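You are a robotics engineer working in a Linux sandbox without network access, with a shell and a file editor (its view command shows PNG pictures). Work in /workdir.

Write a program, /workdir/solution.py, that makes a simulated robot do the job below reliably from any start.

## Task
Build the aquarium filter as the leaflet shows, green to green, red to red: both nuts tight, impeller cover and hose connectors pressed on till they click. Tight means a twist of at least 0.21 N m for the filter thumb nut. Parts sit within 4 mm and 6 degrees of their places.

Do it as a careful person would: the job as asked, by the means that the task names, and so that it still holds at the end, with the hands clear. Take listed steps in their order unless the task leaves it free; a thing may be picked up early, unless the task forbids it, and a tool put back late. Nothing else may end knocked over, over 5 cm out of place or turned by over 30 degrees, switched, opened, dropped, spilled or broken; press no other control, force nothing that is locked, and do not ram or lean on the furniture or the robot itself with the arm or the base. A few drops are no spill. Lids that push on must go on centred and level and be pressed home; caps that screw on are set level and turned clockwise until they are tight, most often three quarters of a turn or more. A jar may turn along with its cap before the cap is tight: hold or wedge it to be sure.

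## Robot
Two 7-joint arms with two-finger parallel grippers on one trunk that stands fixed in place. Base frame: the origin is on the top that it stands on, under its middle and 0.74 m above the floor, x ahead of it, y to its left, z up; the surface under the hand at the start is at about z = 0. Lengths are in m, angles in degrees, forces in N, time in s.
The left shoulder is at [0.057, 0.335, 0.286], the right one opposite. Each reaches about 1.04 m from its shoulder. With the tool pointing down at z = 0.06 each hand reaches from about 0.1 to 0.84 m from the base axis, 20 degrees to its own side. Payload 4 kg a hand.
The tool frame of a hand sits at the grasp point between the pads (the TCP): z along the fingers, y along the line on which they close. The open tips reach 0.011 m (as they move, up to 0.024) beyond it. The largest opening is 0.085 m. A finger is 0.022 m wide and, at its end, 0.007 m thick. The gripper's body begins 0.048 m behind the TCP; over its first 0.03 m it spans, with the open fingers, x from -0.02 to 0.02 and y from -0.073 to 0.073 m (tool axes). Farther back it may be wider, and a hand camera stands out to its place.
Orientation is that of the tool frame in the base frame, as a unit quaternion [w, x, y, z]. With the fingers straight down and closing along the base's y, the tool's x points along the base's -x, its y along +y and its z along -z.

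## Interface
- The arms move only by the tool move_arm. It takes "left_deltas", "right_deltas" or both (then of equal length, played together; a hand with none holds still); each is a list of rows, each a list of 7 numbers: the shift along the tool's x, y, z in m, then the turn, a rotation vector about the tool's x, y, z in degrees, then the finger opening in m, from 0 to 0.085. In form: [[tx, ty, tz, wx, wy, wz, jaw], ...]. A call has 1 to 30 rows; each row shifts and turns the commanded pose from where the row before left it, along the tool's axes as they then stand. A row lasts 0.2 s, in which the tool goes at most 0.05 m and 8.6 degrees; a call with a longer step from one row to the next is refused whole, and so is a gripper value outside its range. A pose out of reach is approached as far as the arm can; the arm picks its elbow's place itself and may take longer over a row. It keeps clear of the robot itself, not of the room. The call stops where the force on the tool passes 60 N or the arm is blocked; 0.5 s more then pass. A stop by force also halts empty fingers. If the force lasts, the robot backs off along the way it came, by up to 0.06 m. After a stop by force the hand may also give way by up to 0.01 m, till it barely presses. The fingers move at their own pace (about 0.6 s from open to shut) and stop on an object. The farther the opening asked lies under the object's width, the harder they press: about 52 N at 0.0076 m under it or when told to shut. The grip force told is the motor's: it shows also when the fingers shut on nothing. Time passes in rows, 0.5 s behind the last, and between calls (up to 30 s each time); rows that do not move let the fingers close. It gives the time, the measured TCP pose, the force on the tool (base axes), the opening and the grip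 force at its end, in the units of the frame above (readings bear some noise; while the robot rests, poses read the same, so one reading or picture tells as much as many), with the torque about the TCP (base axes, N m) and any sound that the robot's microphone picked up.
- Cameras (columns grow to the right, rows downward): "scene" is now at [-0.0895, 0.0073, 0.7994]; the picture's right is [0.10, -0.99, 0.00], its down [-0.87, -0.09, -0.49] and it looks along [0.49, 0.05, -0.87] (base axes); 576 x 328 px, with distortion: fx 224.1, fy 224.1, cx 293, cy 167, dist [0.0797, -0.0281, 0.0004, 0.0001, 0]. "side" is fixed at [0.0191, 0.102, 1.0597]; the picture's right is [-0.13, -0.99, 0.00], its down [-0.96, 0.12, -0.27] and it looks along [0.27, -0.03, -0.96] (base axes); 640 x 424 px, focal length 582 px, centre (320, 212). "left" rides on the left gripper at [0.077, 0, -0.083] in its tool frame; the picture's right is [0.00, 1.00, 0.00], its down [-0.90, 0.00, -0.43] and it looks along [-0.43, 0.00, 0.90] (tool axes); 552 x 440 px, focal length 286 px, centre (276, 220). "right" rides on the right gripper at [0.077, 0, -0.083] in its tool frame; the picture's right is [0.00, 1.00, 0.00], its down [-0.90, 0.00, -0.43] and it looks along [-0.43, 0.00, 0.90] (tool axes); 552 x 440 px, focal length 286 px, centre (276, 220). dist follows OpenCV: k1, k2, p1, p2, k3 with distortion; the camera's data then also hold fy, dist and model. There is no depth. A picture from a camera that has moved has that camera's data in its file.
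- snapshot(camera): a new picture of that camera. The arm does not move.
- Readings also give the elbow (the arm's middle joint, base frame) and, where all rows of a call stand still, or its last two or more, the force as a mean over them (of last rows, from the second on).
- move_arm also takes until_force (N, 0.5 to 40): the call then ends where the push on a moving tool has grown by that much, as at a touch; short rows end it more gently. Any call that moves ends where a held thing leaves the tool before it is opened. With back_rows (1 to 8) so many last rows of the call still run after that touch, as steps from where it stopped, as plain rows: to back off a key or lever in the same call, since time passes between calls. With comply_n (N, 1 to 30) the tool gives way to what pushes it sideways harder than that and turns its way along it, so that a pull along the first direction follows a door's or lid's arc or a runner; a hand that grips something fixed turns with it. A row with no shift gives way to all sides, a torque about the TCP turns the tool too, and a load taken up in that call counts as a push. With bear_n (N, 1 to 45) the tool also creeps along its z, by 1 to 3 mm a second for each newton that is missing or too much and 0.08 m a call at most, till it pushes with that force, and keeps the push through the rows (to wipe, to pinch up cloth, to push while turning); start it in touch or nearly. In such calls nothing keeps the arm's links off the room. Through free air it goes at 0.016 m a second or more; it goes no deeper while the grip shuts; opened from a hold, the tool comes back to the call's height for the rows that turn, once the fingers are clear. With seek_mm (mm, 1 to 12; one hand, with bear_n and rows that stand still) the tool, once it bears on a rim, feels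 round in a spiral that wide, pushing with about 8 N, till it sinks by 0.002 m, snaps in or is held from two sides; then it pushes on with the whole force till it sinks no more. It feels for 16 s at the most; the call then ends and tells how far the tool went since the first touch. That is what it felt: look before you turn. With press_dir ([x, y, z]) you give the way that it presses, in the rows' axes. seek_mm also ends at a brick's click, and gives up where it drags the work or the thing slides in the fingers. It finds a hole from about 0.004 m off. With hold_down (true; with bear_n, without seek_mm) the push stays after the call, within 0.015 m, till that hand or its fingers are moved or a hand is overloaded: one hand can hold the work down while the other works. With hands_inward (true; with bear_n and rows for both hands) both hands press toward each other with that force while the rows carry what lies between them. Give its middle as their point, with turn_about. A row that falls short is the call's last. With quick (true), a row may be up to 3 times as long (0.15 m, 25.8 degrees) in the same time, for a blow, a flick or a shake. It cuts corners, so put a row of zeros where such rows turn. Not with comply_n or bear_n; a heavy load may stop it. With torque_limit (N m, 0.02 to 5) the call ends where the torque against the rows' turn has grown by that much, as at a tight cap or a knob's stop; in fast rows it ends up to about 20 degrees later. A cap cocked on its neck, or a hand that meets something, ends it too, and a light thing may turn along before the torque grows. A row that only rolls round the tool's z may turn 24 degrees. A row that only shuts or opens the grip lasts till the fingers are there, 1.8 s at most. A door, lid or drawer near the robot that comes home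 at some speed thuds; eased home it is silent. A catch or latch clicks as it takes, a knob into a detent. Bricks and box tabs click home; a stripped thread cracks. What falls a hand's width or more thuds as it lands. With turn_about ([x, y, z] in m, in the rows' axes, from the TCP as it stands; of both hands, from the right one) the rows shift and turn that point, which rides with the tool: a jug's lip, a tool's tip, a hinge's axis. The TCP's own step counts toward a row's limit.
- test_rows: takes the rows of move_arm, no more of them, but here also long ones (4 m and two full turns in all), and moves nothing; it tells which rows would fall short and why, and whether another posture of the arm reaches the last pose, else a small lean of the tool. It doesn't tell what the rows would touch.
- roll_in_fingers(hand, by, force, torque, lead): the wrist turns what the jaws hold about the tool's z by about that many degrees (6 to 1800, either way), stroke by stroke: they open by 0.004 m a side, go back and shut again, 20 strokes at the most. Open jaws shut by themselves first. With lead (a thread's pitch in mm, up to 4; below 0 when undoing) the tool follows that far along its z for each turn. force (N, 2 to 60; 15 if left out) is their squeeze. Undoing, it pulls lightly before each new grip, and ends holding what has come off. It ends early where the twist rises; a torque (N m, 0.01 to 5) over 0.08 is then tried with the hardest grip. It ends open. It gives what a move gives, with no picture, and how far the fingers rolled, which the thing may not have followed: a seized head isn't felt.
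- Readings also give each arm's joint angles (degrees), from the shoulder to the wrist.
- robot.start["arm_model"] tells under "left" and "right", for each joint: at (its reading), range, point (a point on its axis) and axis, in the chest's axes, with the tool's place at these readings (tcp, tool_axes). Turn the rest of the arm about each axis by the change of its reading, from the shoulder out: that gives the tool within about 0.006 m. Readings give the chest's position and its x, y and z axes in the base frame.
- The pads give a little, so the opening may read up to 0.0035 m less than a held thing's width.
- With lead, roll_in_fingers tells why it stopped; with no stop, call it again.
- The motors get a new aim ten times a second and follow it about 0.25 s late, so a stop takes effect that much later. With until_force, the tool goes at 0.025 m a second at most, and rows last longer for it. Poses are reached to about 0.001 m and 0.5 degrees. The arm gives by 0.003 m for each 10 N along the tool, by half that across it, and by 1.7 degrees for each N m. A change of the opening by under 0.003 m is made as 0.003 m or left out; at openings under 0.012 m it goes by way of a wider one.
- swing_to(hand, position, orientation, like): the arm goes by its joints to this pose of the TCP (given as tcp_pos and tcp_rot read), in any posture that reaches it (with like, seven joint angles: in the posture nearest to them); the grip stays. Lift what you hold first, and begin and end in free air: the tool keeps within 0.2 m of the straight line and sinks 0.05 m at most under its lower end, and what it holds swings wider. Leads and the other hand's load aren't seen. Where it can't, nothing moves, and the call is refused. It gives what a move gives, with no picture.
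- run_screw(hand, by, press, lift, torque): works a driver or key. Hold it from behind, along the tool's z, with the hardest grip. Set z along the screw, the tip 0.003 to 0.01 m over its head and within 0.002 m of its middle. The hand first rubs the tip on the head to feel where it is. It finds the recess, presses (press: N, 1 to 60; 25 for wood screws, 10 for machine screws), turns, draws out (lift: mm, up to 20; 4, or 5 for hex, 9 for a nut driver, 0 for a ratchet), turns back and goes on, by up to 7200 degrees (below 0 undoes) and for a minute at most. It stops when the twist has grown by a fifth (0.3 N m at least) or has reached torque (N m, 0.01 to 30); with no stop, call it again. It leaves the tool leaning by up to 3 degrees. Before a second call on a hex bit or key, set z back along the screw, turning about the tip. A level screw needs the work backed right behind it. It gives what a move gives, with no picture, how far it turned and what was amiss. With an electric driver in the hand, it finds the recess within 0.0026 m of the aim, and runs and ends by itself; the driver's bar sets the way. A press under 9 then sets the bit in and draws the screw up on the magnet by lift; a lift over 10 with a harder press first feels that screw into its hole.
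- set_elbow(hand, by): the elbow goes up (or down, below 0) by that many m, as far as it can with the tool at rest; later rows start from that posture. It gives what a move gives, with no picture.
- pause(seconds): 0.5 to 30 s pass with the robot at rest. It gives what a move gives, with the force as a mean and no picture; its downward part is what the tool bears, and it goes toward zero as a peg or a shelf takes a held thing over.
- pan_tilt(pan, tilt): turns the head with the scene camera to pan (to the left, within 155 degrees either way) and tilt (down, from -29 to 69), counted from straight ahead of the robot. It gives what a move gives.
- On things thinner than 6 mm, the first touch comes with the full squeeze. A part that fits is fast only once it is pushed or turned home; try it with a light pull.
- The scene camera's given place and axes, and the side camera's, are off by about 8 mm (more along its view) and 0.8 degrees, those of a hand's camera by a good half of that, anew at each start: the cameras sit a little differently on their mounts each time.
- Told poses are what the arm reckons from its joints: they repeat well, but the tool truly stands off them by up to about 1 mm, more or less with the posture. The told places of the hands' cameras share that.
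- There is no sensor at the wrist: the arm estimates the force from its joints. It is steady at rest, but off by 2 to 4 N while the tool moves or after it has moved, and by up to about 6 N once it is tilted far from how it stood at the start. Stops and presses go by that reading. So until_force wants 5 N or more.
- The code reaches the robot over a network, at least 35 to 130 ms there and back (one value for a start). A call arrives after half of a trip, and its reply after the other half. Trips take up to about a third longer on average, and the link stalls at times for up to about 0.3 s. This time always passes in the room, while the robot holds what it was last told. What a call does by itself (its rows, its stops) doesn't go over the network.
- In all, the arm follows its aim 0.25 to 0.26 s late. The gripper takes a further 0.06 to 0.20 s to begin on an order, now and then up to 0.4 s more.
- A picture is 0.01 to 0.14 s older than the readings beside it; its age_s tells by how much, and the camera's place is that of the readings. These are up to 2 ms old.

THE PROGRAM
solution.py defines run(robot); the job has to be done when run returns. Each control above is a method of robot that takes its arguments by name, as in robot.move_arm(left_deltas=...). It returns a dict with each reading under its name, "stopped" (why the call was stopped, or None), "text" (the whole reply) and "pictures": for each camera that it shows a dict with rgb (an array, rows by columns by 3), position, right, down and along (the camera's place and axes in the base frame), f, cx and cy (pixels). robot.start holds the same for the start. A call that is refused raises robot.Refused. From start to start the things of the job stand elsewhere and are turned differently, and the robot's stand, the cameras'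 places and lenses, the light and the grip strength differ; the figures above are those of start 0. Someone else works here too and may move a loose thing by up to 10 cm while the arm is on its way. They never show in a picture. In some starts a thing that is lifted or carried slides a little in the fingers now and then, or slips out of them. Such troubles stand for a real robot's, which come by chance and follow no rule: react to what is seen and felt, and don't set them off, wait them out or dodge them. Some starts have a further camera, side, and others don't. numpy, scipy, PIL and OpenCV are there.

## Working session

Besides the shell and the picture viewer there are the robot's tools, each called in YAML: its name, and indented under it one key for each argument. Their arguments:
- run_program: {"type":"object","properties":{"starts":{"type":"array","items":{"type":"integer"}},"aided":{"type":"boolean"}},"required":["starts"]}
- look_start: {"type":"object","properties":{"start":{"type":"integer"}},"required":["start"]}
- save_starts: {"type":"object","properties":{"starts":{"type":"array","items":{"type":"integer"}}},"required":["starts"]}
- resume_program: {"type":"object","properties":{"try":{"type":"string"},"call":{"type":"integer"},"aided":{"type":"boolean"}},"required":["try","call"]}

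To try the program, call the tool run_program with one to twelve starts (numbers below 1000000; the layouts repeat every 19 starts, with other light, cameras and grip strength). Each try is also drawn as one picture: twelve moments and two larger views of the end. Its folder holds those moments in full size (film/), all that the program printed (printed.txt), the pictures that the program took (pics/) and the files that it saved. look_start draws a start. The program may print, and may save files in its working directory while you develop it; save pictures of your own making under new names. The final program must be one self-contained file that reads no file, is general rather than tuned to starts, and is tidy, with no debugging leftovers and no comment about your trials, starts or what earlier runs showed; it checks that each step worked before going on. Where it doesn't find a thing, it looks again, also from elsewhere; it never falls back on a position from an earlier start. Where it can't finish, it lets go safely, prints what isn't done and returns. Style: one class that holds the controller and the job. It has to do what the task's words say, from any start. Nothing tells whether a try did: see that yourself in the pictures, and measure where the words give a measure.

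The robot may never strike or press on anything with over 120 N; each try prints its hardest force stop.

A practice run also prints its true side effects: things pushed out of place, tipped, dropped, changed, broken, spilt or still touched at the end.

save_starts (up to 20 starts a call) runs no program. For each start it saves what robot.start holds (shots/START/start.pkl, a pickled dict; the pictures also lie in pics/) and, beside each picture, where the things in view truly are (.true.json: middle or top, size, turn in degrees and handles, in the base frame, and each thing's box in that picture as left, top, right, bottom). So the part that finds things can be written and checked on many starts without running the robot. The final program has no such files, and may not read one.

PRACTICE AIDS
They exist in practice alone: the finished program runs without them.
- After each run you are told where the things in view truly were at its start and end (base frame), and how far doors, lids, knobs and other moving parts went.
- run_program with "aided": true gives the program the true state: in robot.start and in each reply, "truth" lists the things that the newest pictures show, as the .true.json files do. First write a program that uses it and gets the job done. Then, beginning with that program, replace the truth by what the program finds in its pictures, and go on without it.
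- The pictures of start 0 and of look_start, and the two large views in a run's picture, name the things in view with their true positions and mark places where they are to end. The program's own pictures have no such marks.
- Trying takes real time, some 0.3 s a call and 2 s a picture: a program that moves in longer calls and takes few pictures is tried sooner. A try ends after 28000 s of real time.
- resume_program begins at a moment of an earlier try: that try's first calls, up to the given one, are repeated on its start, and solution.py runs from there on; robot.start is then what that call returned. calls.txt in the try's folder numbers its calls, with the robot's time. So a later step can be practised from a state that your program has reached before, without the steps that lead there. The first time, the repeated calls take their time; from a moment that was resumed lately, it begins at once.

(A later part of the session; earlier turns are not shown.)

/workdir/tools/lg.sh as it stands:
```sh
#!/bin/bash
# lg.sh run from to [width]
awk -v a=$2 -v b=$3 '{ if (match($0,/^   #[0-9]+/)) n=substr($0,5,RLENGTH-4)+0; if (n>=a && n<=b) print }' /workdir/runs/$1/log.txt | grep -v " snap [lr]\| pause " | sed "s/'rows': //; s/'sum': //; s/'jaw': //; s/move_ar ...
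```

run_program:
  starts: [38,41,48,52]
  aided: true

```text
start 38: the program ran to its end; ended at 1252 s after 604 calls; force stops 0; side effects: none; picture: runs/011_start38/film.png
truly, at the start (base frame, m): filter case middle [0.309, 0.071, 0.06], turned -89.0 degrees; filter impeller middle [0.166, 0.185, 0.022], turned 176.0 degrees; filter grid middle [0.282, 0.359, 0.05], turned -102.0 degrees; filter grid middle [0.273, 0.315, 0.05], turned -102.0 degrees; black filter foam middle [0.45, 0.264, 0.045], turned -62.0 degrees; blue filter foam middle [0.441, 0.169, 0.045], turned -152.0 degrees; carbon cartridge middle [0.456, 0.374, 0.045], turned 159.0 degrees; filter lid middle [0.44, -0.038, 0.028], turned 100.0 degrees; impeller cover middle [0.247, -0.112, 0.017], turned -145.0 degrees; filter thumb nut middle [0.228, -0.203, 0.009], turned 85.0 degrees; filter thumb nut middle [0.262, -0.269, 0.009], turned -164.0 degrees; green hose connector middle [0.367, -0.205, 0.011], turned -158.0 degrees; red hose connector middle [0.211, -0.325, 0.011], turned -21.0 degrees; aquarium filter leaflet middle [0.623, 0.019, 0.133], turned -91.0 degrees; drip stand middle [0.272, 0.311, 0.013], turned -102.0 degrees; fountain crown middle [0.385, 0.468, 0.01], turned -90.0 degrees
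truly, at the end (base frame, m): filter case middle [0.309, 0.071, 0.06], turned -89.0 degrees; filter impeller middle [0.311, 0.0, 0.054], turned -149.0 degrees; filter grid middle [0.309, 0.07, 0.051], turned -89.0 degrees; filter grid middle [0.309, 0.123, 0.051], turned -89.0 degrees; black filter foam middle [0.45, 0.264, 0.045], turned -62.0 degrees; blue filter foam middle [0.441, 0.169, 0.045], turned -152.0 degrees; carbon cartridge middle [0.17, 0.082, 0.016], turned 44.0 degrees; filter lid middle [0.44, -0.038, 0.028], turned 100.0 degrees; impeller cover middle [0.31, 0.0, 0.077], turned -144.0 degrees; filter thumb nut middle [0.228, -0.203, 0.009], turned 85.0 degrees; filter thumb nut middle [0.262, -0.269, 0.009], turned -164.0 degrees; green hose connector middle [0.367, -0.205, 0.011], turned -158.0 degrees; red hose connector middle [0.211, -0.325, 0.011], turned -21.0 degrees; drip stand middle [0.272, 0.312, 0.013], turned -102.0 degrees; aquarium filter leaflet middle [0.623, 0.019, 0.133], turned -91.0 degrees
Stopped: the case is not where it was. Not fitted: carbon cartridge, blue foam, black foam, lid, nut, nut, red connector, green connector.
13 setbacks

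start 41: the program ran to its end; ended at 1727 s after 660 calls; force stops 0; side effects: none; picture: runs/011_start41/film.png
truly, at the start (base frame, m): filter case middle [0.221, 0.061, 0.06], turned -26.0 degrees; filter impeller middle [0.485, 0.313, 0.022], turned 89.0 degrees; filter grid middle [0.221, 0.334, 0.05], turned -84.0 degrees; filter grid middle [0.226, 0.289, 0.05], turned -84.0 degrees; black filter foam middle [0.38, 0.303, 0.045], turned -95.0 degrees; blue filter foam middle [0.358, 0.196, 0.045], turned -100.0 degrees; carbon cartridge middle [0.477, 0.144, 0.045], turned 28.0 degrees; filter lid middle [0.453, -0.074, 0.028], turned -84.0 degrees; impeller cover middle [0.19, -0.099, 0.017], turned 43.0 degrees; filter thumb nut middle [0.267, -0.111, 0.009], turned 93.0 degrees; filter thumb nut middle [0.318, -0.092, 0.009], turned -2.0 degrees; green hose connector middle [0.157, -0.223, 0.011], turned 59.0 degrees; red hose connector middle [0.355, -0.318, 0.011], turned -43.0 degrees; drip stand middle [0.227, 0.285, 0.013], turned -84.0 degrees; aquarium filter leaflet middle [0.641, 0.057, 0.133], turned -91.0 degrees
truly, at the end (base frame, m): filter case middle [0.221, 0.061, 0.06], turned -27.0 degrees; filter impeller middle [0.284, 0.029, 0.054], turned 33.0 degrees; filter grid middle [0.222, 0.061, 0.051], turned -27.0 degrees; filter grid middle [0.174, 0.084, 0.051], turned -27.0 degrees; black filter foam middle [0.15, 0.098, 0.051], turned -27.0 degrees; blue filter foam middle [0.197, 0.072, 0.051], turned 153.0 degrees; carbon cartridge middle [0.241, 0.05, 0.051], turned -27.0 degrees; filter lid middle [0.22, 0.062, 0.098], turned -27.0 degrees; impeller cover middle [0.283, 0.029, 0.077], turned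 144.0 degrees; filter thumb nut middle [0.246, -0.132, 0.013], turned 31.0 degrees; filter thumb nut middle [0.319, 0.011, 0.114], turned -18.0 degrees; green hose connector middle [0.157, -0.223, 0.011], turned 59.0 degrees; red hose connector middle [0.355, -0.318, 0.011], turned -43.0 degrees; aquarium filter leaflet middle [0.641, 0.057, 0.133], turned -91.0 degrees
Stopped: the nut is askew in the fingers. Not fitted: nut, red connector, green connector.
8 setbacks

start 48: the program ran to its end; ended at 556 s after 281 calls; force stops 0; side effects: none; picture: runs/011_start48/film.png
truly, at the start (base frame, m): filter case middle [0.229, -0.088, 0.06], turned -92.0 degrees; filter impeller middle [0.454, 0.067, 0.022], turned 98.0 degrees; filter grid middle [0.179, 0.181, 0.05], turned -109.0 degrees; filter grid middle [0.165, 0.139, 0.05], turned -109.0 degrees; black filter foam middle [0.408, 0.207, 0.045], turned -96.0 degrees; blue filter foam middle [0.304, 0.166, 0.045], turned -98.0 degrees; carbon cartridge middle [0.331, 0.314, 0.045], turned 95.0 degrees; filter lid middle [0.391, -0.147, 0.028], turned -101.0 degrees; impeller cover middle [0.369, 0.045, 0.017], turned 28.0 degrees; filter thumb nut middle [0.153, -0.251, 0.009], turned -132.0 degrees; filter thumb nut middle [0.076, -0.194, 0.009], turned 113.0 degrees; green hose connector middle [0.313, -0.35, 0.011], turned 148.0 degrees; red hose connector middle [0.264, -0.294, 0.011], turned -2.0 degrees; aquarium filter leaflet middle [0.587, -0.072, 0.133], turned -91.0 degrees; fountain crown middle [0.335, 0.368, 0.01], turned -90.0 degrees; drip stand middle [0.163, 0.135, 0.013], turned -109.0 degrees
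truly, at the end (base frame, m): filter case middle [0.229, -0.088, 0.06], turned -92.0 degrees; filter impeller middle [0.228, -0.159, 0.054], turned -152.0 degrees; filter grid middle [0.325, -0.031, 0.02], turned -15.0 degrees; filter grid middle [0.229, -0.089, 0.051], turned -91.0 degrees; black filter foam middle [0.408, 0.207, 0.045], turned -96.0 degrees; blue filter foam middle [0.304, 0.166, 0.045], turned -98.0 degrees; carbon cartridge middle [0.331, 0.314, 0.045], turned 95.0 degrees; filter lid middle [0.391, -0.147, 0.028], turned -101.0 degrees; impeller cover middle [0.227, -0.159, 0.077], turned -7.0 degrees; filter thumb nut middle [0.153, -0.251, 0.009], turned -132.0 degrees; filter thumb nut middle [0.076, -0.194, 0.009], turned 113.0 degrees; green hose connector middle [0.313, -0.35, 0.011], turned 148.0 degrees; red hose connector middle [0.264, -0.294, 0.011], turned -2.0 degrees; drip stand middle [0.163, 0.135, 0.013], turned -109.0 degrees; aquarium filter leaflet middle [0.587, -0.072, 0.133], turned -91.0 degrees; fountain motor base middle [0.27, 0.72, 0.051], turned -90.0 degrees
ist
    return self.install(part, seat)
           ~~~~~~~~~~~~^^^^^^^^^^^^
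  File "solution.py", line 1343, in install
    self.confirm(part, seat)
    ~~~~~~~~~~~~^^^^^^^^^^^^
  File "solution.py", line 1475, in confirm
    try: super().confirm(part, seat)
         ~~~~~~~~~~~~~~~^^^^^^^^^^^^
  File "solution.py", line 1307, in confirm
    self.parts.remove(part)
    ~~~~~~~~~~~~~~~~~^^^^^^
ValueError: The truth value of an array with more than one element is ambiguous. Use a.any() or a.all()

4 setbacks

start 52: the program ran to its end; ended at 635 s after 363 calls; force stops 0; side effects: none; picture: runs/011_start52/film.png
truly, at the start (base frame, m): filter case middle [0.277, -0.032, 0.06], turned -90.0 degrees; filter impeller middle [0.143, -0.049, 0.022], turned 108.0 degrees; filter grid middle [0.342, 0.255, 0.05], turned -67.0 degrees; filter grid middle [0.36, 0.214, 0.05], turned -67.0 degrees; black filter foam middle [0.483, 0.093, 0.045], turned 89.0 degrees; blue filter foam middle [0.147, 0.155, 0.045], turned 8.0 degrees; carbon cartridge middle [0.397, 0.019, 0.045], turned -15.0 degrees; filter lid middle [0.407, -0.185, 0.028], turned -97.0 degrees; impeller cover middle [0.16, -0.277, 0.017], turned 173.0 degrees; filter thumb nut middle [0.29, -0.244, 0.009], turned -95.0 degrees; filter thumb nut middle [0.423, -0.352, 0.009], turned 76.0 degrees; green hose connector middle [0.263, -0.315, 0.011], turned -7.0 degrees; red hose connector middle [0.193, 0.027, 0.011], turned 76.0 degrees; drip stand middle [0.362, 0.209, 0.013], turned -67.0 degrees; aquarium filter leaflet middle [0.631, -0.04, 0.133], turned -90.0 degrees; fountain crown middle [0.385, 0.368, 0.01], turned -90.0 degrees
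truly, at the end (base frame, m): filter case middle [0.277, -0.032, 0.06], turned -90.0 degrees; filter impeller middle [0.278, -0.102, 0.054], turned 30.0 degrees; filter grid middle [0.278, -0.033, 0.051], turned -90.0 degrees; filter grid middle [0.277, 0.021, 0.051], turned -90.0 degrees; black filter foam middle [0.414, 0.032, 0.04], turned -60.0 degrees; blue filter foam middle [0.278, -0.007, 0.051], turned 91.0 degrees; carbon cartridge middle [0.277, -0.056, 0.051], turned 90.0 degrees; filter lid middle [0.407, -0.185, 0.028], turned -97.0 degrees; impeller cover middle [0.277, -0.102, 0.077], turned -158.0 degrees; filter thumb nut middle [0.29, -0.244, 0.009], turned -95.0 degrees; filter thumb nut middle [0.423, -0.352, 0.009], turned 76.0 degrees; green hose connector middle [0.263, -0.315, 0.011], turned -7.0 degrees; red hose connector middle [0.193, 0.027, 0.011], turned 76.0 degrees; aquarium filter leaflet middle [0.631, -0.04, 0.133], turned -90.0 degrees; fountain motor base middle [0.32, 0.72, 0.051], turned -90.0 degrees; drip stand middle [0.362, 0.21, 0.013], turned -67.0 degrees
Stopped: no hand can take the black foam. Not fitted: black foam, lid, nut, nut, red connector, green connector.
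The hand could not be cleared: the hand fell short.
8 setbacks
```

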